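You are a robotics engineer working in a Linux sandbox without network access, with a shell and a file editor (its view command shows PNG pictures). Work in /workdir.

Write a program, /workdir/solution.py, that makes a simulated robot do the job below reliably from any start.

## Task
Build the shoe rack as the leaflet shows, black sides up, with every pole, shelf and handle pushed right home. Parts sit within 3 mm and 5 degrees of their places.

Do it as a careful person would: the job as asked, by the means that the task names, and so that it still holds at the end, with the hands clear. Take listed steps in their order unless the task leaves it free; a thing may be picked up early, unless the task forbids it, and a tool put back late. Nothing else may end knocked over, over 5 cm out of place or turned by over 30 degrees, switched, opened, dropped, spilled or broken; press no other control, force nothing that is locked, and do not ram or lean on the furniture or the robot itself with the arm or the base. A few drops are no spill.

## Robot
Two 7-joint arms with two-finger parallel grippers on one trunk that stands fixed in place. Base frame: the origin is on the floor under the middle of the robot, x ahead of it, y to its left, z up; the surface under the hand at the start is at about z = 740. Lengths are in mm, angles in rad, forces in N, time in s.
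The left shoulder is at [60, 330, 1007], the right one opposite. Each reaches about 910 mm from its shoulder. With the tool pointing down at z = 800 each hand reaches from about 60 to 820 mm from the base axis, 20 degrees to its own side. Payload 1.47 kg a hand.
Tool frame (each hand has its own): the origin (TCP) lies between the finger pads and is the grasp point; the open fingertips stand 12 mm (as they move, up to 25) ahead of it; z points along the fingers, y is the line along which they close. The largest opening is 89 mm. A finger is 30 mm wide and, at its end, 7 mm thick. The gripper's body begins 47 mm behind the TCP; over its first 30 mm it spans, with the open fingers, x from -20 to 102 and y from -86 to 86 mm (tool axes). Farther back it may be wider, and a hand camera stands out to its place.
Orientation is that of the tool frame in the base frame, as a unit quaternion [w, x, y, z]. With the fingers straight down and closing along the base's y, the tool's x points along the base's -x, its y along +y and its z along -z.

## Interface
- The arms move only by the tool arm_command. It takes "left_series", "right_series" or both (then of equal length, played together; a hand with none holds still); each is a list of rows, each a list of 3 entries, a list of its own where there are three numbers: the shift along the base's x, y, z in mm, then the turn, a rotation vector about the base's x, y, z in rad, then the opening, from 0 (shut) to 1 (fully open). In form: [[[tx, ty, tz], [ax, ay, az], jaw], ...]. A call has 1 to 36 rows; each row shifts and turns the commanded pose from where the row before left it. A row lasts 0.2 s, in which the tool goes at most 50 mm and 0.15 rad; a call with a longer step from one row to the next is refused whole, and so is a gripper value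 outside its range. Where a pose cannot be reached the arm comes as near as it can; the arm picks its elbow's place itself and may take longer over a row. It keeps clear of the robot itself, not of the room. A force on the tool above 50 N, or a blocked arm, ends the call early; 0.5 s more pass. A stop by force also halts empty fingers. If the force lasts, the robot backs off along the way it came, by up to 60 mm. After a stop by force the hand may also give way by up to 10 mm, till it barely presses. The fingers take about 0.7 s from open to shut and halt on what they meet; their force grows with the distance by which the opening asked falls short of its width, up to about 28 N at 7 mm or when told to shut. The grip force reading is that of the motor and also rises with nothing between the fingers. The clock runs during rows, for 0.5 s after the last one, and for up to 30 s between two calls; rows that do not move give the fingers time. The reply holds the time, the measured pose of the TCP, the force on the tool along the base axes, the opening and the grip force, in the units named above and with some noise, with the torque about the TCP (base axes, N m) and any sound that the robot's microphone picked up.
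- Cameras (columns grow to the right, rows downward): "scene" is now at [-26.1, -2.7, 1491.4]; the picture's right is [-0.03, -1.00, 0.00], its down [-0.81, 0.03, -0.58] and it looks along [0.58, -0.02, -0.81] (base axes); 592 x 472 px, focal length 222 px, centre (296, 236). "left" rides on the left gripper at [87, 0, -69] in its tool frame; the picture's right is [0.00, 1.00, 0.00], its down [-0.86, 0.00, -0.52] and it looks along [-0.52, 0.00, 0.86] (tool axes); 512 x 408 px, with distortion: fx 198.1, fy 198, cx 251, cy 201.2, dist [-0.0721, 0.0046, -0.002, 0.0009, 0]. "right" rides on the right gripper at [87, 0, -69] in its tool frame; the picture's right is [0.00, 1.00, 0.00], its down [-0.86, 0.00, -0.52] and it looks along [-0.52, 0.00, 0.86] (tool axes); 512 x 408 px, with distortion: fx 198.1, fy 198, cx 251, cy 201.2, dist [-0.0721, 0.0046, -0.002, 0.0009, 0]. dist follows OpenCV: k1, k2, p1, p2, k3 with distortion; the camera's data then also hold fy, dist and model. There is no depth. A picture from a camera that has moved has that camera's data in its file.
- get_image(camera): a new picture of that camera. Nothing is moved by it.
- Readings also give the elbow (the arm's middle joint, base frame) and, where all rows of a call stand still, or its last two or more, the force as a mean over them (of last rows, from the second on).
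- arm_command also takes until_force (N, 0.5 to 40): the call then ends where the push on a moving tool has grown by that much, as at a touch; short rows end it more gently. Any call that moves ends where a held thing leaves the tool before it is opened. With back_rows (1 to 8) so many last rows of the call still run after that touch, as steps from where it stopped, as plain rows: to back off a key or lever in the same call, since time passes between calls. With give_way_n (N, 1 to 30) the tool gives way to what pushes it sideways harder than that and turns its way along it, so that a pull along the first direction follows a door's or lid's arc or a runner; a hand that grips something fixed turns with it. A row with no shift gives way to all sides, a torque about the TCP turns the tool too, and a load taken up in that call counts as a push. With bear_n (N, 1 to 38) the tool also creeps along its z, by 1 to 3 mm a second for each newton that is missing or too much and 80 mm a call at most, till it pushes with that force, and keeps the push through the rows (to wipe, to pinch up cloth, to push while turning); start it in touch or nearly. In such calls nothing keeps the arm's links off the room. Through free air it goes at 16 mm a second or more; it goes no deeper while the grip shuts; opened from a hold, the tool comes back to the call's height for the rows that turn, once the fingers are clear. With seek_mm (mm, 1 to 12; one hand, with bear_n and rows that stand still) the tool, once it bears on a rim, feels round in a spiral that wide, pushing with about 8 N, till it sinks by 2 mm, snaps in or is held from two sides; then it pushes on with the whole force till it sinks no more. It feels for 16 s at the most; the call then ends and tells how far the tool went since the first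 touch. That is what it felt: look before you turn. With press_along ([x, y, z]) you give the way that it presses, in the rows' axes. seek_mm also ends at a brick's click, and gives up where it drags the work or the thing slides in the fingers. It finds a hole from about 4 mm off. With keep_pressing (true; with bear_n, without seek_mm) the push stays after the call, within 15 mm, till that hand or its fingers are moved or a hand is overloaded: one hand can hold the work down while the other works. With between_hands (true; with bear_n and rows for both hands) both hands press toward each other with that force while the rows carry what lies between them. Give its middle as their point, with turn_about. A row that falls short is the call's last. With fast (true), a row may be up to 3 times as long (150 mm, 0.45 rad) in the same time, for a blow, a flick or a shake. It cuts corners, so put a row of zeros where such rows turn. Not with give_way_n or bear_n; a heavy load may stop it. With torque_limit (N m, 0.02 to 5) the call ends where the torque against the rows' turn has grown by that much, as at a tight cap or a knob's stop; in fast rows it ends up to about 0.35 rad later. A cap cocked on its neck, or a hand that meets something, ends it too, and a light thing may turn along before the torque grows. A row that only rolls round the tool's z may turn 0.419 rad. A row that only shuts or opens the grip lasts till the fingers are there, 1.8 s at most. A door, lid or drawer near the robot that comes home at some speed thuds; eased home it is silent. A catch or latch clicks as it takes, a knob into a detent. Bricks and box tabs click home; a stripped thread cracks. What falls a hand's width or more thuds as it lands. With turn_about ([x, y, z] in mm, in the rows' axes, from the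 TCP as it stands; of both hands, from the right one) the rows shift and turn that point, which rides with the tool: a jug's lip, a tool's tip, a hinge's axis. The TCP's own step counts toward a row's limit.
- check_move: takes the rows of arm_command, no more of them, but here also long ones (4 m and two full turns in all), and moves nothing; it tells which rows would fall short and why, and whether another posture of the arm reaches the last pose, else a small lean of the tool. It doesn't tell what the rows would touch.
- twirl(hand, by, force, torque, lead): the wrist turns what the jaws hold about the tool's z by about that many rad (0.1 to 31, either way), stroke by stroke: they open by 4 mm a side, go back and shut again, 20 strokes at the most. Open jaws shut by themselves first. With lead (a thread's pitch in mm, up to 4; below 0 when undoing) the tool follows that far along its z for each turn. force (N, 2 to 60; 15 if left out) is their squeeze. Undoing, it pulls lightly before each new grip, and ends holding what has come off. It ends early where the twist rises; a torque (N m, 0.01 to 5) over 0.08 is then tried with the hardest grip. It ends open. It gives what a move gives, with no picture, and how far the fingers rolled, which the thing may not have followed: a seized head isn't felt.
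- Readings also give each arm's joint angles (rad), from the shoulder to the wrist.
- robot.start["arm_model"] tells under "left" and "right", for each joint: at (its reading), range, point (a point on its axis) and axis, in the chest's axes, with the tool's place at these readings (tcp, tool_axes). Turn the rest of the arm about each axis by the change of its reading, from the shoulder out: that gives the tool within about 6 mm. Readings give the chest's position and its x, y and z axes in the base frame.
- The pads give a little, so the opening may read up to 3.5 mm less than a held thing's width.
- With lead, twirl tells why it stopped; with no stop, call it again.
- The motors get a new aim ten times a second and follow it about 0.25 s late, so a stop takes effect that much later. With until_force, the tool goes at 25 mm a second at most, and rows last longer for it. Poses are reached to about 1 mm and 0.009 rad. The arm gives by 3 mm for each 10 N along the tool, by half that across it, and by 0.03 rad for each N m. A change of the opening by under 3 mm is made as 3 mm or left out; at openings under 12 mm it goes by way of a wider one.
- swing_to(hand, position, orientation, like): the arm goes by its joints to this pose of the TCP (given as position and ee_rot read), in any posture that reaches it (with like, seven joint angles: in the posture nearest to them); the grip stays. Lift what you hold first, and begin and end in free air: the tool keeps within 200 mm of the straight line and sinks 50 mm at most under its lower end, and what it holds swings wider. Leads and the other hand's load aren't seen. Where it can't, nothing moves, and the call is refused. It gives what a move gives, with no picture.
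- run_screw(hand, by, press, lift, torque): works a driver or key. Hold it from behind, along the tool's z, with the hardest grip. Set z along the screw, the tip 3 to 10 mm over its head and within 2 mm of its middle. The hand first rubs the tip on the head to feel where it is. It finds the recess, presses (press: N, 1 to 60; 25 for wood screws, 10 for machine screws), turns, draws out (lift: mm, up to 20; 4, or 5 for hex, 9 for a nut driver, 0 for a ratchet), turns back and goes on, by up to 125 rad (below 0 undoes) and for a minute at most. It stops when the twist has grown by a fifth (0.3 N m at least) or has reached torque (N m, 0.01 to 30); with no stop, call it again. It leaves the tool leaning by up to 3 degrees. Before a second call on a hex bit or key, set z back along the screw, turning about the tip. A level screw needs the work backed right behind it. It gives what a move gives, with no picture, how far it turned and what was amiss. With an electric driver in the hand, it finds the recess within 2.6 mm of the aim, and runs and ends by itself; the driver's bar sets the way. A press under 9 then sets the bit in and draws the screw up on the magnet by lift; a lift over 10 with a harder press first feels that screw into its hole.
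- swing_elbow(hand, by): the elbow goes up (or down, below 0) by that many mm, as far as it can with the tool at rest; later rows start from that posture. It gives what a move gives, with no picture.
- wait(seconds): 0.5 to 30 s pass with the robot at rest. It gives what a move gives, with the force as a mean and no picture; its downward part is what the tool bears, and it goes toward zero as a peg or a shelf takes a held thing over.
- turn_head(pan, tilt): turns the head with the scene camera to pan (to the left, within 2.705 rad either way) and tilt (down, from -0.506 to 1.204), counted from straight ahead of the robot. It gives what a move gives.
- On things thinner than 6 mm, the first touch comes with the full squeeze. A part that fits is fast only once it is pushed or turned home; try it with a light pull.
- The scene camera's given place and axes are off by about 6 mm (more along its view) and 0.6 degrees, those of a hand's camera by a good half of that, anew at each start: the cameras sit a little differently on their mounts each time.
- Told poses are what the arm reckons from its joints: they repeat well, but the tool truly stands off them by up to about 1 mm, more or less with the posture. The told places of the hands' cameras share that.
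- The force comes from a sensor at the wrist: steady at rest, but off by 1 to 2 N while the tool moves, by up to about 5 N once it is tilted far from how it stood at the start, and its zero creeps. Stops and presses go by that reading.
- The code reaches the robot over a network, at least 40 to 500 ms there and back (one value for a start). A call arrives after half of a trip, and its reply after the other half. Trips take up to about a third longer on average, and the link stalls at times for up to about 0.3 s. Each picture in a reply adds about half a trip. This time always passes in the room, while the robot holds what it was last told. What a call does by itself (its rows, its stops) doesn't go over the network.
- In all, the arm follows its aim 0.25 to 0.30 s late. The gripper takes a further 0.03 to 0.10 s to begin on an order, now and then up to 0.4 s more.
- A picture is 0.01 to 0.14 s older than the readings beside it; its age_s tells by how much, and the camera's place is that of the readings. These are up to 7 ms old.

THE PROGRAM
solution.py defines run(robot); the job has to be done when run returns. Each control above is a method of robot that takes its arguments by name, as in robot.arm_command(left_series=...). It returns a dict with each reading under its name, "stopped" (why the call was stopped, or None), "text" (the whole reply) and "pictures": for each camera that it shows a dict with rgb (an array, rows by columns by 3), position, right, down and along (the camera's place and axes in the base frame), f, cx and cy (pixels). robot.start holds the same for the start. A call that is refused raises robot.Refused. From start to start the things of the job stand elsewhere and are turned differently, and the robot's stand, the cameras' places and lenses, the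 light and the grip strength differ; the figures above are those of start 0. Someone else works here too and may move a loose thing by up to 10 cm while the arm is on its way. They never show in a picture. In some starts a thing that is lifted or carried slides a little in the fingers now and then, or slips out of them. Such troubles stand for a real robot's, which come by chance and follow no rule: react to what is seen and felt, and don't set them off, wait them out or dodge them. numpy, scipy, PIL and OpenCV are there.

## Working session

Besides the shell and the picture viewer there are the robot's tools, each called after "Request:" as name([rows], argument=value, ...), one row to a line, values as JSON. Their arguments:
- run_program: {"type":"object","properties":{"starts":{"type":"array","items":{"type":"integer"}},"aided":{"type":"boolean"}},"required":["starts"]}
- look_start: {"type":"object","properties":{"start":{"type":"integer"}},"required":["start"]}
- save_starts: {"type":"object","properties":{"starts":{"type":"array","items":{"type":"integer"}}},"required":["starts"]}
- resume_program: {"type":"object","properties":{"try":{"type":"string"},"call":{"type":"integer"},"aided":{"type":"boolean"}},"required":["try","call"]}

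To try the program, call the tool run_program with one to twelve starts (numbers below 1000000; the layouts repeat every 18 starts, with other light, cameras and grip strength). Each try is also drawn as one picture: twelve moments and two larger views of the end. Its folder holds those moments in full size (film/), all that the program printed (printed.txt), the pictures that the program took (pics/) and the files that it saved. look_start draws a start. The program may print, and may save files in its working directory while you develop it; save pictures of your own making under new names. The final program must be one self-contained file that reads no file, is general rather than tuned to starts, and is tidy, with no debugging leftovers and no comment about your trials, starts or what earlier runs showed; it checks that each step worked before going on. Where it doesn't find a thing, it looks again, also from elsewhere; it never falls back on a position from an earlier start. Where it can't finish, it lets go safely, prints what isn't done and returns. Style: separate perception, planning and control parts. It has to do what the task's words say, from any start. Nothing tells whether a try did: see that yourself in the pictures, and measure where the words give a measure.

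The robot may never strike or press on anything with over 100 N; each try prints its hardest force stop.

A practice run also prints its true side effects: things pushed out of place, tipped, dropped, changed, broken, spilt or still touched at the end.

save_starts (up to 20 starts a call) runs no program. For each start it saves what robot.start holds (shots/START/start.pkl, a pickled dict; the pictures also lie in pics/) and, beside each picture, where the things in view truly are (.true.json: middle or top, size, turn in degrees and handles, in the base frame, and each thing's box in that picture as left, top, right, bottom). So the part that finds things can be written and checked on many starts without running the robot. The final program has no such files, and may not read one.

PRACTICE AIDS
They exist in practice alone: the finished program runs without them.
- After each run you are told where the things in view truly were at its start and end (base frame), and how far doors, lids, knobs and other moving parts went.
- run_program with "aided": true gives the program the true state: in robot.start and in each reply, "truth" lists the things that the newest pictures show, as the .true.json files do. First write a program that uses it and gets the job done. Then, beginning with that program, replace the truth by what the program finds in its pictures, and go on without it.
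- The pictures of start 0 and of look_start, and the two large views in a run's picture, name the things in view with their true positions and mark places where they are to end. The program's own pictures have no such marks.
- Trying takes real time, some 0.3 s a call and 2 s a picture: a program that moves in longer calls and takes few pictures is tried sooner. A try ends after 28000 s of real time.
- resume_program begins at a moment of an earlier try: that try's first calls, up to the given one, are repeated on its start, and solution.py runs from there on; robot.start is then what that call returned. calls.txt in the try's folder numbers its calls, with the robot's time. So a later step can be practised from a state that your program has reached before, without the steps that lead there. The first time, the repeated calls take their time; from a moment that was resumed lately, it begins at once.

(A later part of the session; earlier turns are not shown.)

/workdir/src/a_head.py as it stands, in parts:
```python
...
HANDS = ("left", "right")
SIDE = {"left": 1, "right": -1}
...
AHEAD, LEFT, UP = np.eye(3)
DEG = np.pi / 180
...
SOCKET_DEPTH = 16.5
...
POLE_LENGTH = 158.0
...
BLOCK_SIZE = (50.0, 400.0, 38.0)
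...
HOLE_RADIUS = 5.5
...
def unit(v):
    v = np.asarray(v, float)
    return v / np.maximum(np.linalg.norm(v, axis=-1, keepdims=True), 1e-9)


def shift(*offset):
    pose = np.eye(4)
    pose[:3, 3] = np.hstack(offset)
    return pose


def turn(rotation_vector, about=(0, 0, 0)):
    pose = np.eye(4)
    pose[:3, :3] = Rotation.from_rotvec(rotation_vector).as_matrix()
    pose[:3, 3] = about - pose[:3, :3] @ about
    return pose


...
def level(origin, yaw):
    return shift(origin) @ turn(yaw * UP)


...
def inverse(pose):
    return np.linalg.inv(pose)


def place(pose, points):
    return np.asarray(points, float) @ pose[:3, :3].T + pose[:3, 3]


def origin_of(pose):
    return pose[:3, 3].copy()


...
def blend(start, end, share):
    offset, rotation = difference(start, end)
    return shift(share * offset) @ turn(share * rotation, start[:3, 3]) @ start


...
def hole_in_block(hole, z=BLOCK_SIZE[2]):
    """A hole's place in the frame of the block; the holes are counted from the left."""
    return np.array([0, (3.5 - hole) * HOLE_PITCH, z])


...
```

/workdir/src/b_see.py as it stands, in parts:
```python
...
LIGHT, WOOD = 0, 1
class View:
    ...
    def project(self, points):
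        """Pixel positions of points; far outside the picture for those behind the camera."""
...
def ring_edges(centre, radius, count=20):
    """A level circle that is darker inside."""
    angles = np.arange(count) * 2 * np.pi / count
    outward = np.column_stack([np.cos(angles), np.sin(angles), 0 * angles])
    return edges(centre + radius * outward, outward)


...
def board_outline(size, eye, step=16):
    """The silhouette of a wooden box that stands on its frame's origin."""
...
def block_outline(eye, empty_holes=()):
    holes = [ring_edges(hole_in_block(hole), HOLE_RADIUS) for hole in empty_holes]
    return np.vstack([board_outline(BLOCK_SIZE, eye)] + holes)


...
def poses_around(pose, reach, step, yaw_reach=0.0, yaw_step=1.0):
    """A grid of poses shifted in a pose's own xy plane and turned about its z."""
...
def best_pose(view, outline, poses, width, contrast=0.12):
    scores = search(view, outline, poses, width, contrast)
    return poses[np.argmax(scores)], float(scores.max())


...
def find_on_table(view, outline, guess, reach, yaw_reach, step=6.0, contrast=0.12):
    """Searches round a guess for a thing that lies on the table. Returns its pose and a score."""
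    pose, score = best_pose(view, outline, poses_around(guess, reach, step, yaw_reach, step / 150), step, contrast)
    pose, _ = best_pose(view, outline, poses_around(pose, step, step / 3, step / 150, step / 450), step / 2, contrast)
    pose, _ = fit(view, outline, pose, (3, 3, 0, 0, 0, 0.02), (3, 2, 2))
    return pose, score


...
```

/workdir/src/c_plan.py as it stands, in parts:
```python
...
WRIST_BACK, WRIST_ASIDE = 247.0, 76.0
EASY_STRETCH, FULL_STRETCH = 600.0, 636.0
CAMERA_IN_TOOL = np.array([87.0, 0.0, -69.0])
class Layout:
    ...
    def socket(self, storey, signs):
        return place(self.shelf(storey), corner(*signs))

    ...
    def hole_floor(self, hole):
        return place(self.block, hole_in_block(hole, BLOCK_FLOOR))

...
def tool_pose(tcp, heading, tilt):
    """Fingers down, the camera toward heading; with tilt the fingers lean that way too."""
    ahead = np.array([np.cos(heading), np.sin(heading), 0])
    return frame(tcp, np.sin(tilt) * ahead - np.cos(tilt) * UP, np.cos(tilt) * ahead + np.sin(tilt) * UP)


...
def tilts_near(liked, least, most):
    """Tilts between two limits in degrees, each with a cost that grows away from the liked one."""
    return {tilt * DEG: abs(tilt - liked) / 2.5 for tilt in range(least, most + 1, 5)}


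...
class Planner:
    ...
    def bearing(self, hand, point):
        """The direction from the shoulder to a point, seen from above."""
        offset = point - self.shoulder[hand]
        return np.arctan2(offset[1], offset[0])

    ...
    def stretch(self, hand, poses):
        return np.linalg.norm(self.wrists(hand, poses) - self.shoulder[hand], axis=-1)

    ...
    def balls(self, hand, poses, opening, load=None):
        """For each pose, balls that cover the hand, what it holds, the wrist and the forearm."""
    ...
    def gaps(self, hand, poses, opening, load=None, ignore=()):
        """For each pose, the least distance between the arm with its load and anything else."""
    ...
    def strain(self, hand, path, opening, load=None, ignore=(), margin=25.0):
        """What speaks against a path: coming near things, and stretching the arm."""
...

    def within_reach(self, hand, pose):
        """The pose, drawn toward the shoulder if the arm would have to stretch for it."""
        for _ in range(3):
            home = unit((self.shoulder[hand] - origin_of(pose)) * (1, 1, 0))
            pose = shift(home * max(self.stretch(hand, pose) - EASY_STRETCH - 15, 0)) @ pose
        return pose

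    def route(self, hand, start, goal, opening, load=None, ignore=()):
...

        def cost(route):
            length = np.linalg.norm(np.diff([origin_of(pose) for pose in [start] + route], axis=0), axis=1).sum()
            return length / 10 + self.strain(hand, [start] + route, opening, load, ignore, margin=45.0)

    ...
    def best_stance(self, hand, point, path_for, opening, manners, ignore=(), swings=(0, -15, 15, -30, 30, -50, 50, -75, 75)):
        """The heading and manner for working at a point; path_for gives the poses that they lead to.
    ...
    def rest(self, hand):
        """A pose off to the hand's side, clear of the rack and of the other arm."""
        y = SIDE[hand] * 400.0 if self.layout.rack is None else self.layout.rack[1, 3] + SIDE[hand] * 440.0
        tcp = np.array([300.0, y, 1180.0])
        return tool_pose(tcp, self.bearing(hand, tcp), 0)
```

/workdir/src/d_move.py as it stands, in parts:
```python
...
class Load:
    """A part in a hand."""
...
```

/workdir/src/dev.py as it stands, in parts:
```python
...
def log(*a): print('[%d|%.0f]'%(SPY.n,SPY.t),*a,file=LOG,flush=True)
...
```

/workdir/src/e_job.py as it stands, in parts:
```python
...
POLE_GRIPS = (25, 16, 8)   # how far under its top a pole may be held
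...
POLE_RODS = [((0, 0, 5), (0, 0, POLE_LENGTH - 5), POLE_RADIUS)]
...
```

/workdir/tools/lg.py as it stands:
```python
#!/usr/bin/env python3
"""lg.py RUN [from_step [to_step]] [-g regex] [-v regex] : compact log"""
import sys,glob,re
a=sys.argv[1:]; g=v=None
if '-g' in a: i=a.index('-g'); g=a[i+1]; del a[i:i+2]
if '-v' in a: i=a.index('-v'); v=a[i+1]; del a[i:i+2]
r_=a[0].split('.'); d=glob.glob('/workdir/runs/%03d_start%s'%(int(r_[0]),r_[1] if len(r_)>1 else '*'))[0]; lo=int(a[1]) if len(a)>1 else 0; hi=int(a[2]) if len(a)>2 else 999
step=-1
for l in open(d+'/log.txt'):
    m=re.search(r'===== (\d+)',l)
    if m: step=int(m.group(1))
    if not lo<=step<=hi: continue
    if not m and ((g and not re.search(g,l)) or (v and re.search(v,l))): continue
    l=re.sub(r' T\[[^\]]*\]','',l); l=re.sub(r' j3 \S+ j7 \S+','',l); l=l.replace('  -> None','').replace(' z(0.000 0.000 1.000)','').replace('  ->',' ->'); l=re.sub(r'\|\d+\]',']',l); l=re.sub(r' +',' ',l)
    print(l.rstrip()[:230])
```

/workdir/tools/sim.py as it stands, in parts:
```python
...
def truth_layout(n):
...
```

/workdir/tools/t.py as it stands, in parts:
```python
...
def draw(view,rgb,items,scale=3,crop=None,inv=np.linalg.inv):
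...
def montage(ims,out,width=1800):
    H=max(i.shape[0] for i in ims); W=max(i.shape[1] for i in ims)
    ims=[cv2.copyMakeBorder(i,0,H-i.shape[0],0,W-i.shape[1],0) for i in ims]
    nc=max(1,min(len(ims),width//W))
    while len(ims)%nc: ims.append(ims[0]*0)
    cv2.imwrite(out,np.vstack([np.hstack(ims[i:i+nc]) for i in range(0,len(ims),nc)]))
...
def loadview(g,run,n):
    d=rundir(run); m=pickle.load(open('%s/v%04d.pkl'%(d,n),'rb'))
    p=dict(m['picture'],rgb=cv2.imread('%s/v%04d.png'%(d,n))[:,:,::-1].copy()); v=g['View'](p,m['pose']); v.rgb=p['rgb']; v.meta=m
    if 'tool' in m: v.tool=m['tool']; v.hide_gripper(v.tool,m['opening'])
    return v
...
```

```bash
cd /workdir; for s in 0 13; do tools/lg.py 39.$s -g 'ST |TRIAL|tips|EXC|>> st' -v 'XXX' | grep -v ===== | sed 's/array//g; s/tcp.* o / o /; s/[][()]//g' | cut -c1-110; echo; done
```

```text
30 TRIAL 7 21
42 tips  0.3 -202.5 23.9
43 tips  0.4 -202.7 24.1
44 ST 204., -4., -25., 0, -1.0, -48., -2.  o 12.9 ff 27.9 0.2, -0.3, 0.1 -0.04, 0.11, 0.04
46 ST 204., -3., -22., 1, -1.0, -48., 4.  o 12.9 ff 28.0 0.0, 0.1, -1.1 -0.01, 0.25, -0.01
48 ST 205., -3., -23., 1, -1.0, -49., 3.  o 12.9 ff 28.1 0.1, -0.1, -1.3 0.01, 0.25, 0.0
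50 ST 205., -4., -23., 1, -1.0, -49., 3.  o 12.9 ff 27.5 0.4, 0.1, -1.2 -0.01, 0.28, -0.01
52 ST 205., -3., -22., 1, -1.0, -48., 4.  o 12.9 ff 27.4 0.1, -0.2, -1.2 0.03, 0.25, 0.0
54 ST 205., -3., -22., 1, -1.0, -49., 4.  o 12.9 ff 27.8 -0.1, 0.1, -1.1 -0.01, 0.22, -0.01
56 ST 205., -4., -22., 1, -1.0, -50., 4.  o 12.9 ff 28.6 0.1, 0.2, -0.9 -0.03, 0.25, -0.01
58 ST 205., -4., -23., 1, -1.0, -49., 4.  o 12.9 ff 27.5 0.1, 0.0, -1.3 0.0, 0.25, 0.0
60 ST 205., -3., -22., 1, -1.0, -48., 4.  o 12.9 ff 27.8 0.2, 0.0, -0.9 0.0, 0.28, 0.0
62 ST 205., -3., -22., 1, -1.0, -48., 4.  o 12.9 ff 27.7 0.1, 0.0, -1.1 -0.01, 0.25, -0.01
64 ST 205., -4., -22., 1, -1.0, -49., 4.  o 12.9 ff 28.1 0.1, 0.2, -1.5 -0.02, 0.25, 0.0
68 TRIAL 12 22
78 tips  -0.2 -200.9 22.2
79 tips  -0.1 -201.2 22.4
80 ST 206., -4., -23., 0, -1.0, -46., 0.  o 14.0 ff 27.9 -0.2, 0.0, -0.1 -0.1, 0.2, 0.02
82 ST 207., -4., -21., 1, -1.0, -46., 5.  o 14.0 ff 27.7 0.0, 0.1, -1.3 -0.01, 0.24, -0.01
84 ST 207., -5., -20., 1, -1.0, -46., 5.  o 14.0 ff 27.9 0.1, 0.0, -1.1 0.0, 0.24, 0.0
86 ST 207., -4., -20., 1, -1.0, -46., 5.  o 14.0 ff 27.8 -0.1, 0.3, -1.0 -0.05, 0.22, -0.02
88 ST 206., -5., -20., 1, -1.0, -46., 6.  o 14.0 ff 28.0 0.2, 0.0, -0.9 0.01, 0.28, 0.0
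90 ST 207., -5., -21., 1, -1.0, -46., 5.  o 14.0 ff 28.3 0.3, 0.3, -0.9 -0.04, 0.27, -0.02
92 ST 207., -4., -20., 1, -1.0, -46., 6.  o 14.0 ff 28.3 0.0, 0.2, -0.9 -0.02, 0.25, -0.01
94 ST 207., -5., -21., 1, -1.0, -47., 6.  o 14.0 ff 28.0 0.3, 0.1, -1.2 -0.02, 0.28, -0.01
96 ST 206., -5., -19., 1, -1.0, -45., 7.  o 14.0 ff 28.3 0.0, 0.1, -1.2 -0.01, 0.24, 0.0
98 ST 207., -5., -20., 1, -1.0, -47., 6.  o 14.0 ff 27.7 -0.1, 0.0, -0.9 -0.01, 0.22, 0.0
100 ST 207., -5., -20., 1, -1.0, -47., 6.  o 14.0 ff 28.3 0.2, 0.2, -1.1 -0.02, 0.27, -0.01
104 TRIAL 16 23
111 tips  0.7 -199.8 20.7
112 tips  0.1 -199.9 20.9
113 ST 207., -5., -21., 0, -1.0, -44., 2.  o 15.2 ff 27.6 -0.5, 0.6, 2.9 0.18, 0.28, 0.07
115 ST 207., -5., -21., 0, -1.0, -44., 3.  o 15.2 ff 28.1 -0.1, 0.2, -1.0 -0.03, 0.22, -0.02
117 ST 207., -5., -20., 0, -1.0, -44., 3.  o 15.2 ff 27.7 0.5, 0.0, -1.3 0.0, 0.3, -0.01
119 ST 208., -5., -20., 0, -1.0, -44., 4.  o 15.2 ff 27.6 0.4, 0.1, -1.2 -0.03, 0.28, -0.02
121 ST 208., -5., -20., 0, -1.0, -44., 4.  o 15.2 ff 27.9 0.3, 0.1, -1.1 0.0, 0.28, -0.01
123 ST 207., -5., -20., 0, -1.0, -44., 3.  o 15.2 ff 27.4 0.2, 0.2, -1.2 -0.03, 0.26, -0.01
125 ST 208., -6., -20., 0, -1.0, -44., 4.  o 15.2 ff 27.7 0.0, 0.2, -1.3 -0.02, 0.23, -0.01
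127 ST 208., -5., -20., 0, -1.0, -44., 4.  o 15.2 ff 27.6 0.1, 0.3, -1.2 -0.05, 0.25, -0.02
129 ST 208., -5., -20., 0, -1.0, -44., 4.  o 15.2 ff 28.3 0.3, 0.2, -0.9 -0.02, 0.28, -0.01
131 ST 207., -5., -20., 0, -1.0, -44., 3.  o 15.2 ff 28.0 -0.2, 0.3, -1.2 -0.05, 0.2, -0.02
133 ST 208., -5., -20., 0, -1.0, -44., 4.  o 15.2 ff 28.1 0.2, 0.1, -1.1 -0.01, 0.28, -0.01
137 TRIAL 7 21
146 tips  0.1 -202.5 23.7
147 tips  0.3 -202.6 23.8
148 ST 204., -5., -25., 0, -1.0, -48., -2.  o 12.9 ff 27.9 0.4, -0.2, 1.4 0.12, 0.19, 0.04
150 ST 205., -6., -22., 1, -1.0, -48., 2.  o 12.9 ff 27.7 0.1, 0.1, -1.1 0.0, 0.26, -0.01
152 ST 205., -6., -23., 1, -1.0, -48., 2.  o 12.9 ff 28.1 0.3, 0.0, -1.1 0.0, 0.28, -0.01
154 ST 206., -5., -23., 1, -1.0, -48., 2.  o 12.9 ff 27.8 0.3, 0.3, -1.0 -0.05, 0.28, -0.01
156 ST 205., -6., -23., 1, -2.0, -48., 3.  o 12.9 ff 28.0 0.2, 0.3, -1.1 -0.04, 0.26, -0.01
158 ST 205., -5., -22., 1, -1.0, -48., 3.  o 12.9 ff 27.8 0.2, 0.2, -1.0 -0.02, 0.28, -0.01
160 ST 205., -5., -22., 1, -2.0, -48., 3.  o 12.9 ff 28.0 0.3, 0.0, -0.9 0.01, 0.3, 0.0
162 ST 205., -5., -23., 1, -1.0, -48., 3.  o 12.9 ff 27.6 0.5, -0.1, -1.3 0.01, 0.3, 0.0
164 ST 205., -6., -22., 1, -1.0, -48., 3.  o 12.9 ff 27.6 0.3, 0.1, -1.2 -0.01, 0.28, -0.01
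166 ST 205., -6., -22., 1, -1.0, -48., 3.  o 12.9 ff 28.1 0.4, 0.2, -1.2 -0.02, 0.28, -0.01
168 ST 205., -6., -25., 1, -1.0, -52., 2.  o 12.5 ff 27.6 0.0, 0.2, -1.1 -0.03, 0.24, -0.01
172 TRIAL 12 22
182 tips  0.2 -200.4 22.4
183 tips  0.2 -200.8 22.7
184 ST 206., -6., -23., 0, -1.0, -46., -0.  o 14.0 ff 27.8 0.4, 0.1, -0.2 -0.03, 0.2, 0.0
186 ST 206., -6., -21., 1, -1.0, -46., 5.  o 14.0 ff 28.3 0.2, 0.2, -1.3 -0.02, 0.27, -0.02
188 ST 206., -5., -20., 1, -1.0, -46., 5.  o 14.0 ff 27.7 0.6, 0.2, -1.4 -0.04, 0.3, -0.02
190 ST 207., -5., -21., 1, -1.0, -47., 4.  o 14.0 ff 27.8 0.5, 0.1, -1.2 -0.01, 0.29, -0.01
192 ST 207., -5., -20., 1, -2.0, -46., 5.  o 14.0 ff 28.3 0.2, 0.1, -1.5 0.0, 0.27, -0.01
194 ST 206., -6., -20., 1, -1.0, -46., 5.  o 14.0 ff 27.8 0.4, 0.4, -1.1 -0.05, 0.29, -0.02
196 ST 206., -6., -20., 1, -2.0, -46., 6.  o 14.0 ff 28.5 0.0, -0.1, -1.5 0.02, 0.23, -0.01
198 ST 206., -5., -20., 1, -1.0, -46., 6.  o 14.0 ff 28.5 0.5, 0.4, -1.3 -0.04, 0.28, -0.02
200 ST 207., -5., -20., 1, -2.0, -46., 6.  o 14.0 ff 27.2 0.4, 0.4, -0.9 -0.05, 0.3, -0.02
202 ST 206., -5., -20., 1, -1.0, -47., 6.  o 14.0 ff 27.8 0.4, 0.1, -1.0 -0.02, 0.28, -0.01
204 ST 206., -5., -20., 1, -2.0, -46., 7.  o 14.0 ff 27.9 0.3, 0.4, -1.0 -0.06, 0.29, -0.02
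208 TRIAL 20 24
214 tips  -0.2 -200.2 19.2
215 tips  -0.1 -200.1 19.5
216 ST 208., -6., -19., 0, -2.0, -42., 4.  o 16.8 ff 27.7 0.1, 1.0, 2.9 -0.03, 0.14, -0.01
218 ST 209., -6., -17., 1, -2.0, -42., 8.  o 16.8 ff 27.9 0.1, 0.2, -1.4 -0.02, 0.22, -0.02
220 ST 208., -6., -18., 1, -2.0, -43., 7.  o 16.8 ff 28.1 0.3, -0.2, -1.2 0.03, 0.27, -0.01
222 ST 208., -6., -17., 1, -2.0, -42., 8.  o 16.8 ff 27.3 0.4, 0.2, -1.5 -0.02, 0.27, -0.02
224 ST 209., -6., -17., 1, -2.0, -42., 8.  o 16.8 ff 28.1 0.2, 0.4, -0.9 -0.04, 0.27, -0.04
226 ST 208., -7., -17., 1, -2.0, -42., 8.  o 16.8 ff 28.1 0.1, -0.3, -1.1 0.05, 0.24, 0.0
228 ST 209., -6., -17., 1, -2.0, -42., 8.  o 16.8 ff 27.7 0.2, 0.2, -1.1 -0.02, 0.26, -0.02
230 ST 208., -7., -17., 1, -2.0, -42., 8.  o 16.8 ff 27.7 0.5, 0.3, -1.2 -0.04, 0.28, -0.03
232 ST 209., -6., -17., 1, -2.0, -42., 8.  o 16.8 ff 27.9 0.1, 0.3, -1.2 -0.03, 0.24, -0.04
234 ST 208., -6., -18., 1, -2.0, -43., 7.  o 16.8 ff 27.9 0.1, 0.0, -1.1 0.01, 0.25, -0.02
236 ST 209., -6., -17., 1, -2.0, -42., 9.  o 16.8 ff 27.8 0.2, 0.1, -1.3 -0.02, 0.26, -0.03

30 TRIAL 7 21
39 tips  0.5 -202.6 23.4
40 tips  0.5 -202.8 23.7
41 ST 205., -1., -24., 0, 0.0, -48., -2.  o 13.3 ff 22.5 0.1, 0.5, 0.2 -0.08, 0.18, -0.01
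43 ST 205., -0., -25., 0, 0.0, -48., -2.  o 12.7 ff 23.0 0.0, 0.4, -1.2 -0.06, 0.25, -0.02
45 ST 205., -0., -25., 0, 0.0, -48., -1.  o 12.7 ff 22.9 0.2, 0.2, -1.0 -0.03, 0.27, -0.01
47 ST 205., -1., -25., 0, 0.0, -48., -1.  o 12.7 ff 23.1 0.2, 0.2, -0.7 -0.03, 0.27, 0.0
49 ST 205., -0., -24., 0, 0.0, -47., -0.  o 12.7 ff 23.1 0.0, 0.1, -0.7 -0.01, 0.23, -0.01
51 ST 204., -0., -24., 0, 0.0, -48., -1.  o 12.7 ff 22.4 0.1, 0.0, -0.8 -0.01, 0.24, -0.01
53 ST 205., -1., -24., 0, 0.0, -47., -0.  o 12.7 ff 22.4 0.4, 0.5, -0.8 -0.07, 0.3, -0.01
55 ST 205., -1., -24., 0, 0.0, -48., -1.  o 12.7 ff 22.8 0.1, 0.4, -0.6 -0.07, 0.25, -0.02
57 ST 204., -0., -24., 0, 0.0, -48., -0.  o 12.7 ff 22.8 -0.1, 0.1, -0.8 -0.02, 0.23, 0.0
59 ST 205., -0., -24., 0, 0.0, -48., -1.  o 12.7 ff 22.6 0.5, 0.3, -0.8 -0.05, 0.31, -0.01
61 ST 205., -0., -24., 0, 0.0, -48., -1.  o 12.7 ff 23.2 -0.1, 0.3, -0.9 -0.05, 0.24, -0.01
65 TRIAL 12 22
75 tips  -0. -201. 21.9
76 tips  -0.9 -201.9 21.8
77 ST 206., -1., -22., 0, 0.0, -45., 1.  o 13.9 ff 23.2 -0.2, 0.3, 1.1 0.03, 0.15, -0.01
79 ST 206., -2., -23., 0, 0.0, -47., 0.  o 13.9 ff 23.4 -0.3, 0.2, -0.7 -0.02, 0.21, -0.01
81 ST 207., -2., -21., 0, 0.0, -46., 4.  o 13.9 ff 22.8 -0.4, 0.1, -0.6 0.0, 0.19, -0.01
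83 ST 206., -2., -21., 0, 0.0, -46., 3.  o 13.9 ff 23.0 -0.1, 0.2, -0.8 -0.02, 0.23, -0.01
85 ST 207., -2., -21., 0, 0.0, -45., 2.  o 13.9 ff 23.5 -0.2, 0.1, -0.7 -0.01, 0.23, -0.01
87 ST 206., -2., -22., 0, 0.0, -46., 1.  o 13.9 ff 22.8 0.0, 0.1, -0.6 -0.01, 0.26, -0.01
88 >> stopped in row 4 right hand: the held thing left the tool; the commanded pose is now the measured one
88 EXC Mishap'the part slipped out of the right hand'
88 TRIAL 12 22
98 tips  0.4 -201.2 21.8
99 tips  0.5 -201.2 21.9
100 ST 206., 9., -22., 0, 3.0, -45., 1.  o 13.9 ff 22.8 0.0, 0.0, 2.1 0.06, 0.21, 0.03
102 ST 206., 10., -22., 0, 3.0, -46., 0.  o 13.9 ff 23.0 0.2, 0.1, -0.8 -0.01, 0.28, -0.01
104 ST 206., 10., -20., 1, 3.0, -45., 5.  o 13.9 ff 23.2 0.2, -0.2, -0.7 0.02, 0.28, 0.0
106 ST 206., 10., -21., 1, 3.0, -46., 4.  o 13.9 ff 23.0 0.0, 0.1, -0.8 -0.02, 0.24, 0.0
108 ST 206., 9., -20., 1, 3.0, -46., 4.  o 13.9 ff 23.1 -0.2, 0.3, -0.5 -0.05, 0.24, -0.01
110 ST 206., 9., -20., 1, 3.0, -45., 5.  o 13.9 ff 22.3 0.3, 0.0, -0.7 -0.01, 0.3, 0.01
112 ST 207., 9., -20., 1, 3.0, -45., 5.  o 13.9 ff 23.0 0.0, 0.0, -0.6 -0.01, 0.26, 0.01
114 ST 206., 10., -21., 1, 3.0, -46., 4.  o 13.9 ff 22.1 0.1, 0.2, -0.4 -0.03, 0.26, -0.01
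116 ST 206., 9., -20., 1, 3.0, -46., 4.  o 13.9 ff 22.5 0.0, -0.1, -0.7 0.01, 0.24, 0.0
118 ST 206., 9., -21., 1, 3.0, -46., 4.  o 13.9 ff 23.0 0.0, 0.1, -0.5 -0.01, 0.24, 0.0
120 ST 207., 9., -21., 1, 3.0, -46., 5.  o 13.9 ff 23.2 -0.1, 0.1, -0.6 -0.02, 0.25, 0.0
124 TRIAL 16 23
134 tips  0.2 -201.2 20.4
135 tips  0.7 -200.9 20.7
136 ST 207., 9., -21., 0, 3.0, -44., 2.  o 15.2 ff 22.6 0.7, -0.2, 2.8 -0.01, 0.15, -0.01
138 ST 208., 10., -20., 0, 3.0, -44., 3.  o 15.2 ff 23.6 0.1, 0.0, -0.8 0.01, 0.27, -0.01
140 ST 207., 9., -21., 0, 3.0, -44., 3.  o 15.2 ff 23.0 0.0, 0.0, -0.8 0.0, 0.26, 0.0
142 ST 207., 9., -22., 0, 3.0, -45., 2.  o 15.2 ff 22.8 0.1, 0.1, -0.6 -0.03, 0.28, -0.01
144 ST 207., 10., -21., 0, 3.0, -45., 2.  o 15.2 ff 22.5 0.2, 0.1, -0.5 -0.01, 0.3, 0.0
146 ST 208., 10., -21., 0, 3.0, -44., 3.  o 15.2 ff 23.0 0.1, 0.1, -0.8 -0.02, 0.27, -0.01
148 ST 207., 10., -21., 0, 3.0, -44., 2.  o 15.2 ff 23.0 0.0, 0.5, -0.4 -0.07, 0.27, -0.02
150 ST 208., 10., -21., 0, 3.0, -44., 2.  o 15.2 ff 22.8 0.3, 0.0, -0.5 0.0, 0.3, 0.0
152 ST 207., 11., -20., 0, 3.0, -44., 3.  o 15.2 ff 22.8 -0.1, 0.5, -0.8 -0.06, 0.25, -0.02
154 ST 208., 10., -20., 0, 3.0, -44., 2.  o 15.2 ff 23.1 0.3, 0.2, -0.8 -0.03, 0.29, -0.01
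156 ST 207., 10., -20., 0, 3.0, -43., 3.  o 15.2 ff 22.8 -0.2, 0.1, -0.5 0.0, 0.23, 0.0
160 TRIAL 7 21
167 tips  -0. -201.7 23.6
168 tips  -0.1 -202. 23.8
169 ST 204., 11., -25., 0, 3.0, -48., -2.  o 12.7 ff 23.0 -0.2, 0.3, 0.5 -0.15, 0.06, -0.01
171 ST 205., 11., -22., 1, 3.0, -47., 3.  o 12.7 ff 22.9 -0.1, 0.6, -0.5 -0.08, 0.23, 0.0
173 ST 205., 11., -22., 1, 3.0, -48., 2.  o 12.7 ff 22.9 0.0, 0.2, -0.7 -0.02, 0.24, 0.0
175 ST 205., 11., -23., 1, 3.0, -48., 2.  o 12.7 ff 22.8 0.3, 0.4, -0.8 -0.06, 0.3, -0.01
177 ST 205., 12., -23., 1, 3.0, -48., 2.  o 12.7 ff 22.6 0.2, 0.3, -0.7 -0.05, 0.28, 0.0
179 ST 205., 11., -23., 1, 3.0, -48., 2.  o 12.7 ff 22.5 -0.1, 0.2, -0.7 -0.03, 0.21, 0.0
181 ST 205., 12., -22., 0, 3.0, -48., 2.  o 12.7 ff 22.9 -0.3, 0.3, -0.7 -0.04, 0.22, 0.0
183 ST 205., 11., -23., 0, 3.0, -48., 2.  o 12.7 ff 23.3 0.1, 0.5, -0.8 -0.09, 0.26, -0.01
185 ST 205., 11., -24., 0, 3.0, -48., 2.  o 12.7 ff 22.3 0.2, 0.3, -0.9 -0.05, 0.27, 0.0
187 ST 204., 11., -22., 0, 3.0, -47., 2.  o 12.7 ff 22.9 0.0, 0.4, -0.4 -0.06, 0.25, -0.01
189 ST 205., 12., -23., 0, 3.0, -48., 2.  o 12.7 ff 23.0 0.1, 0.4, -0.5 -0.06, 0.27, -0.01
193 TRIAL 12 22
199 tips  0.2 -200.8 21.9
200 tips  0.3 -200.8 21.9
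201 ST 206., 12., -22., 0, 4.0, -45., 1.  o 13.9 ff 23.2 0.1, 0.7, 1.6 -0.04, 0.16, 0.0
203 ST 206., 13., -21., 1, 4.0, -46., 4.  o 13.9 ff 22.9 0.3, 0.3, -0.5 -0.04, 0.3, -0.02
205 ST 206., 12., -21., 1, 4.0, -46., 4.  o 13.9 ff 22.3 0.3, 0.1, -0.8 -0.01, 0.28, 0.0
207 ST 206., 12., -21., 1, 4.0, -46., 4.  o 13.9 ff 22.6 -0.1, 0.2, -0.8 -0.04, 0.23, -0.01
209 ST 206., 12., -21., 1, 4.0, -46., 5.  o 13.9 ff 23.1 0.2, 0.3, -0.8 -0.05, 0.28, -0.01
211 ST 206., 12., -20., 1, 4.0, -46., 4.  o 13.9 ff 22.6 0.1, 0.6, -0.8 -0.1, 0.26, -0.03
213 ST 206., 13., -21., 1, 4.0, -46., 5.  o 13.9 ff 23.2 0.2, -0.2, -0.5 0.02, 0.29, 0.01
215 ST 206., 12., -21., 1, 4.0, -46., 5.  o 13.9 ff 22.8 0.2, 0.3, -1.1 -0.05, 0.28, -0.02
217 ST 206., 13., -21., 1, 4.0, -46., 5.  o 13.9 ff 22.8 0.1, 0.4, -0.7 -0.07, 0.26, -0.02
219 ST 206., 12., -21., 1, 4.0, -46., 4.  o 13.9 ff 22.8 0.4, 0.3, -1.0 -0.05, 0.3, -0.02
221 ST 206., 13., -20., 1, 4.0, -46., 5.  o 13.9 ff 22.8 0.1, 0.3, -1.1 -0.06, 0.26, -0.01
225 TRIAL 20 24
235 tips  0.2 -199.2 19. 
236 tips  0.5 -199.2 19.2
237 ST 208., 13., -19., 0, 4.0, -42., 4.  o 16.7 ff 22.3 -0.1, 1.1, 3.6 0.01, 0.17, 0.02
239 ST 208., 12., -18., 0, 4.0, -42., 7.  o 16.7 ff 23.1 0.0, 0.1, -0.3 -0.02, 0.29, -0.01
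241 ST 208., 12., -17., 0, 4.0, -42., 7.  o 16.7 ff 23.2 0.0, -0.2, -0.7 0.01, 0.25, 0.0
243 ST 208., 13., -18., 0, 4.0, -42., 7.  o 16.7 ff 23.1 0.1, 0.3, -0.6 -0.04, 0.28, -0.03
245 ST 208., 12., -18., 0, 4.0, -42., 6.  o 16.7 ff 23.3 -0.3, -0.1, -0.4 0.0, 0.26, 0.0
247 ST 208., 12., -18., 0, 4.0, -42., 8.  o 16.7 ff 22.6 0.3, -0.2, -0.7 0.01, 0.3, 0.01
249 ST 208., 12., -17., 0, 4.0, -42., 7.  o 16.7 ff 23.0 0.1, 0.4, -0.6 -0.06, 0.3, -0.02
251 ST 209., 13., -18., 0, 4.0, -42., 7.  o 16.7 ff 22.9 0.1, 0.3, -0.4 -0.06, 0.28, -0.03
253 ST 208., 12., -18., 0, 4.0, -42., 7.  o 16.7 ff 22.9 0.2, 0.4, -0.4 -0.07, 0.31, -0.03
255 ST 208., 13., -18., 0, 4.0, -42., 6.  o 16.7 ff 23.0 0.1, 0.4, -0.6 -0.07, 0.26, -0.03
257 ST 208., 13., -18., 0, 4.0, -42., 7.  o 16.7 ff 22.7 0.0, 0.5, -0.6 -0.07, 0.27, -0.03
```

```bash
cd /workdir; python3 - <<'E'
s=open('src/c_plan.py').read()
old=s[s.index('    def within_reach(self'):s.index('        def cost(route):')]
new='''    def within_reach(self, hand, pose, most_tilt=0):
        """The pose, tilted by up to most_tilt degrees and then drawn toward the shoulder, as far as the arm needs."""
        home = unit((self.shoulder[hand] - origin_of(pose)) * (1, 1, 0))
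        for _ in range(most_tilt // 5):
            if self.stretch(hand, pose) > FAIR_STRETCH:
                pose = turn(5 * DEG * np.cross(UP, home), origin_of(pose)) @ pose
        for _ in range(3):
            pose = shift(home * max(self.stretch(hand, pose) - FAIR_STRETCH, 0)) @ pose
        return pose

    def route(self, hand, start, goal, opening, load=None, ignore=()):
        """Poses that lead from start to goal: straight, or up and over."""
        routes = [[goal]]
        for rise, most_tilt in itertools.product((0, 40, 80, 130, 180, 240), (0, 30)):
            height = max(start[2, 3], goal[2, 3]) + rise
            over = [self.within_reach(hand, shift((height - pose[2, 3]) * UP) @ pose, most_tilt) for pose in (start, goal)]
            routes.append(over + [goal])

'''
s=s.replace(old,new).replace("EASY_STRETCH, FULL_STRETCH = 600.0, 636.0","EASY_STRETCH, FAIR_STRETCH, FULL_STRETCH = 600.0, 615.0, 636.0")
open('src/c_plan.py','w').write(s)
E
cat > tmp/pl2.py <<'E'
import sys; sys.path.insert(0,'/workdir/tools'); from sim import *
def rgap(P,hand,start,goal,op,balls,ign):
    r=P.route(hand,start,goal,op,balls,ign); path=[start]+r
    ps=np.array([blend(a,b,k/16) for a,b in zip(path,path[1:]) for k in range(17)])
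    return P.gaps(hand,ps,op,balls,ign).min(),P.stretch(hand,ps).max()
for n in range(18):
    L,P,T=truth_layout(n); out=[]; layout=L; planner=P; t0=time.process_time()
    for storey in (0,1):
        for hand,x in itertools.product(HANDS,(-1,1)):
            own=[h for h in L.full_holes if (h<4)==(hand=='left')]; hole=min(own,key=lambda h:abs(h-3.5)); socket=L.socket(storey,(x,SIDE[hand]))
            def holding(tip, heading, tilt, depth):
                return tool_pose(tip + (POLE_LENGTH - depth) * UP, heading, tilt)
            def approach(heading, hold):
                return [holding(layout.hole_floor(hole) + rise * UP, heading, *hold) for rise in (hold[1] + 35, 0)]
            holds = {(tilt, depth): cost + max(POLE_GRIPS) - depth
                 + planner.strain(hand, [holding(socket + 16 * UP, planner.bearing(hand, socket), tilt, depth)], 10)
                 for tilt, cost in tilts_near(15, 0, 35).items() for depth in POLE_GRIPS}
            st=P.best_stance(hand,L.hole_floor(hole),approach,24,holds,[('hole',hole)]); a=np.array(approach(*st))
            g0,s0=rgap(P,hand,P.rest(hand),a[0],24,None,[])
            load=Load(a[1],level(L.hole_floor(hole),st[0]),POLE_RODS,('hole',hole),10); up=shift(62*UP)@a[1]
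            def above_socket(heading, tilt):
                return [level(socket + rise * UP, heading) @ inverse(load.pose) for rise in (20, -SOCKET_DEPTH)]
            heading, _ = P.best_stance(hand, socket, above_socket, 10, {0: 0}, swings=(0, -20, 20, -40, 40))
            g,s=rgap(P,hand,up,level(socket + 25 * UP, heading) @ shift(-45, 0, 0) @ inverse(load.pose),10,load.balls(),[('hole',hole)])
            if storey: out.append('%3.0f/%2.0f/%2d a%2.0f g%2.0f r%3.0f s%3.0f'%((st[0]-P.bearing(hand,L.hole_floor(hole)))/DEG,st[1][0]/DEG,st[1][1],g0,P.gaps(hand,a,24,None,[('hole',hole)]).min(),g,max(s,s0,P.stretch(hand,up))))
            elif g<15: out.append('T1 %.0f'%g)
            L.full_holes.remove(hole); L.rack_poles.append((storey,(x,SIDE[hand])))
        L.top_level=1; L.rack_panels=[(0,1),(0,-1)]; L.full_slots={h:[1] for h in HANDS}; L.spare_shelves.pop('left',0)
    print('%2d'%n,'d%3.0f'%place(inverse(L.rack),origin_of(L.block))[0],' | '.join(out),'%.1f'%(time.process_time()-t0))
E
python3 tmp/pl2.py
```

```text
 0 d221 -50/15/25 a11 g22 r 30 s606 |   0/15/25 a11 g19 r 25 s609 |  75/15/25 a12 g23 r 30 s609 |   0/15/25 a12 g41 r 25 s600 3.5
 1 d162   0/ 5/ 8 a13 g 9 r 30 s613 | -15/ 0/25 a14 g10 r 25 s611 |   0/ 0/ 8 a14 g10 r 25 s618 | -15/ 5/ 8 a13 g 6 r 24 s604 3.6
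 2 d162  15/ 5/ 8 a13 g 6 r 30 s612 |  15/ 5/ 8 a13 g 6 r 26 s607 |   0/ 0/ 8 a14 g11 r 30 s613 |   0/ 0/ 8 a14 g13 r 25 s608 3.6
 3 d198 -50/15/25 a11 g17 r 30 s609 |   0/10/25 a12 g21 r 25 s606 |  30/10/25 a12 g15 r 30 s611 |   0/ 0/25 a14 g24 r 26 s613 3.7
 4 d193 -50/15/25 a11 g19 r 30 s607 |   0/10/25 a12 g20 r 25 s608 |  30/10/25 a13 g13 r 30 s616 |   0/ 0/25 a14 g16 r 25 s604 3.9
 5 d164   0/ 0/ 8 a14 g12 r 30 s602 |   0/ 0/ 8 a14 g13 r 25 s613 |   0/ 0/ 8 a14 g11 r 30 s603 |   0/ 0/ 8 a14 g11 r 25 s614 3.8
 6 d216 -50/15/25 a11 g19 r 30 s614 |   0/15/25 a11 g25 r 25 s615 |  50/15/25 a11 g18 r 30 s614 |   0/15/25 a12 g25 r 25 s602 3.7
 7 d229 -15/ 0/25 a15 g17 r 29 s613 |   0/ 0/ 8 a14 g12 r 25 s603 | -15/15/25 a12 g10 r 30 s615 |   0/15/25 a12 g64 r 25 s615 3.9
 8 d216 -50/15/25 a11 g17 r 30 s616 |   0/15/25 a11 g33 r 25 s615 |  50/15/25 a11 g20 r 30 s601 |   0/ 0/25 a14 g24 r 25 s607 3.8
 9 d178 -15/ 5/25 a14 g12 r 30 s601 |   0/ 0/25 a14 g20 r 26 s608 |  15/ 0/25 a14 g 6 r 30 s610 |   0/ 0/16 a14 g 7 r 25 s613 3.5
10 d196 -50/15/25 a11 g18 r 30 s608 |   0/15/25 a11 g26 r 25 s615 |  30/ 0/25 a15 g17 r 30 s610 |   0/ 0/25 a14 g 7 r 25 s611 3.6
11 d208 -30/15/25 a11 g15 r 30 s616 |   0/15/25 a11 g22 r 27 s608 |  75/15/25 a12 g23 r 30 s615 |   0/10/25 a12 g22 r 25 s606 3.6
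12 d201 -50/15/25 a11 g16 r 30 s612 |   0/15/25 a12 g24 r 25 s605 |  30/10/25 a12 g16 r 30 s603 |  15/10/25 a12 g18 r 26 s603 3.5
13 d192   0/ 5/ 8 a13 g 7 r 30 s615 |   0/ 5/ 8 a13 g 6 r 25 s603 |  50/15/25 a11 g15 r 30 s615 |   0/15/25 a12 g36 r 25 s606 3.8
14 d216 -50/15/25 a11 g18 r 30 s610 |   0/15/25 a11 g13 r 25 s615 |  50/15/25 a11 g19 r 30 s613 |   0/15/25 a12 g52 r 28 s598 3.6
15 d216 -50/15/25 a11 g18 r 30 s606 |   0/15/25 a11 g24 r 25 s608 |  50/15/25 a11 g19 r 30 s598 |   0/15/25 a12 g45 r 27 s606 3.5
16 d195 -30/10/25 a12 g14 r 30 s610 |   0/ 0/25 a14 g19 r 25 s612 |  50/15/25 a11 g17 r 30 s612 |   0/10/25 a12 g22 r 25 s601 3.6
17 d192   0/10/ 8 a12 g 2 r 30 s636 |  15/ 5/ 8 a13 g 6 r 26 s630 | -15/15/25 a12 g11 r 30 s616 |   0/15/25 a12 g33 r 25 s616 3.4
```

```bash
cd /workdir; cat > tmp/bl.py <<'E'
import sys; sys.path.insert(0,'/workdir/tools'); from sim import *
def filled(eye):
    holes=np.vstack([ring_edges(hole_in_block(h), HOLE_RADIUS,12) for h in range(8)]); holes[:,6]=WOOD
    return np.vstack([board_outline(BLOCK_SIZE, eye),holes])
rng=np.random.default_rng(0); ims=[]
for d in sorted(glob.glob('runs/03[4-9]_start*')):
    run='%d.%s'%(int(d[5:8]),d.split('start')[1]); n=int(run.split('.')[1])%18; L,P,T=truth_layout(n)
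    lines=open(d+'/log.txt').read().split('\n')
    for i,l in enumerate(lines):
        if 'solve_mount' in l:
            v=next(int(x.split()[2]) for x in lines[i:] if '] view' in x); V=loadview(G,run,v); out=[]
            for o in (block_outline,filled):
                for k in range(2):
                    g=L.block@level((*rng.uniform(-30,30,2),0),rng.uniform(-.05,.05))
                    p,s=find_on_table(V,o,g,70,10*DEG,5,0.3); e=inverse(L.block)@p
                    out.append('%5.1f %5.1f %.2f'%(e[0,3],e[1,3],s))
            sc=[best_pose(V,filled,poses_around(p@shift(0,dy,0),4,2),5,0.3)[1] for dy in (-50,-25,25,50)]
            print(run,v,' | '.join(out),np.round(sc,2))
E
python3 tmp/bl.py
```

```text
34.1 26   0.9   1.6 0.67 |   0.9   1.7 0.68 |   1.0  11.5 0.27 |   0.9 -30.8 0.25 [0.21 0.22 0.24 0.25]
34.1 55   1.5  -1.7 0.70 |   1.5  -1.6 0.69 |   1.4 -34.1 0.24 |   1.5 -11.2 0.25 [0.21 0.25 0.22 0.22]
34.2 27   0.8   0.6 0.69 |   0.8   0.7 0.68 |   0.8  10.7 0.25 |   0.8  41.0 0.23 [0.25 0.24 0.24 0.22]
34.2 55   0.0   0.2 0.70 |   0.0   0.2 0.68 |   0.2 -27.4 0.27 |   0.2 -27.5 0.24 [0.22 0.2  0.22 0.23]
34.3 27   1.0  -0.2 0.68 |   1.0  -0.3 0.67 |   1.2 -89.3 0.25 |   1.0 -39.4 0.26 [0.26 0.23 0.2  0.26]
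34.3 56   0.6   1.2 0.70 |   0.6   1.2 0.66 |   0.7  -7.7 0.29 |   0.7  -7.3 0.27 [0.28 0.26 0.23 0.3 ]
36.11 27   0.9   0.7 0.68 |   0.9   0.7 0.67 |   0.9  10.6 0.25 |   0.9  10.6 0.24 [0.24 0.24 0.23 0.25]
36.11 55   0.1   1.8 0.70 |   0.1   1.7 0.69 |   0.1  -8.1 0.27 |   0.2  21.6 0.26 [0.28 0.26 0.26 0.24]
36.13 27  -1.3   0.4 0.64 |  -1.3   0.4 0.66 |  -1.2  39.6 0.24 |  -1.2  39.6 0.25 [0.26 0.22 0.23 0.21]
36.13 52   0.9   2.7 0.63 |   0.9   2.7 0.63 |   0.9 -24.1 0.26 |   0.9 -23.8 0.27 [0.26 0.2  0.19 0.24]
36.17 30   0.7   0.9 0.68 |   0.7   0.8 0.64 |   0.8 -12.5 0.23 |   0.4  39.5 0.21 [0.23 0.21 0.2  0.17]
36.17 56  -0.4   0.1 0.67 |  -0.4   0.2 0.67 |  -0.3 -32.2 0.25 |  -0.5  67.6 0.24 [0.24 0.22 0.17 0.23]
36.19 27  -0.5  -0.5 0.63 |  -0.5  -0.5 0.66 |  -0.5 -11.0 0.24 |  -0.4 -31.3 0.25 [0.18 0.22 0.21 0.21]
36.19 52   0.3  -0.1 0.68 |   0.3  -0.1 0.66 |   0.2  -5.3 0.27 |   0.2  -5.3 0.26 [0.22 0.26 0.23 0.25]
36.5 26   0.9  24.1 0.59 |   0.7   0.9 0.59 |   1.0  41.0 0.24 |   0.9  25.5 0.24 [0.22 0.17 0.17 0.21]
36.5 53   0.1   0.8 0.59 |   0.1  25.2 0.62 |   0.2  24.8 0.27 |   0.2  24.8 0.27 [0.23 0.19 0.2  0.24]
36.7 29   0.7  -0.1 0.67 |   0.7  -0.1 0.66 |   0.9  27.8 0.34 |   0.9  27.8 0.32 [0.35 0.21 0.18 0.3 ]
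36.7 55   0.0   0.8 0.64 |   0.0   0.8 0.67 |   0.2  40.6 0.26 |   0.1  -9.3 0.28 [0.23 0.23 0.21 0.27]
37.13 27  -0.6   0.4 0.66 |  -0.6   0.4 0.66 |  -0.6 -40.1 0.25 |  -0.6 -40.2 0.27 [0.25 0.24 0.22 0.28]
37.3 27  -0.2   2.1 0.67 |  -0.2   2.1 0.65 |  -0.1 -28.2 0.24 |  -0.1 -28.3 0.26 [0.26 0.22 0.23 0.24]
38.13 27   1.1   1.4 0.66 |   1.1   1.4 0.63 |   1.0 -34.7 0.25 |   1.1  -8.7 0.25 [0.27 0.26 0.23 0.26]
38.3 26  -0.1   1.4 0.68 |  -0.2   1.4 0.68 |  -0.2 -29.5 0.24 |  -0.2 -29.5 0.25 [0.26 0.23 0.23 0.23]
39.0 27   0.6   0.0 0.70 |   0.6   0.0 0.70 |   0.6  -9.4 0.32 |   0.7 -17.3 0.31 [0.27 0.25 0.22 0.31]
39.13 27   0.0   2.5 0.67 |   0.0   2.5 0.66 |   0.0   5.2 0.26 |   0.1 -31.0 0.27 [0.25 0.25 0.24 0.24]
```

```bash
cd /workdir; cat > tmp/a.py <<'E'
import sys; sys.path.insert(0,'/workdir/tools'); from sim import *
ims=[]
for run,v in (('36.5',26),('36.5',53)):
    V=loadview(G,run,v); L,P,T=truth_layout(5)
    c=V.project(origin_of(L.block)+30*UP).astype(int); crop=(max(c[0]-170,0),max(c[1]-70,0),c[0]+170,c[1]+70)
    ims.append(draw(V,V.rgb,[(lambda e:block_outline(e,range(8)),L.block)],3,crop))
    w=np.clip(np.nan_to_num(V.layers[...,1])*200+60,0,255).astype(np.uint8)
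    ims.append(draw(V,np.dstack([w]*3),[],3,crop))
montage(ims,'tmp/a.png',1100)
E
python3 tmp/a.py
```

```text
(no output)
```

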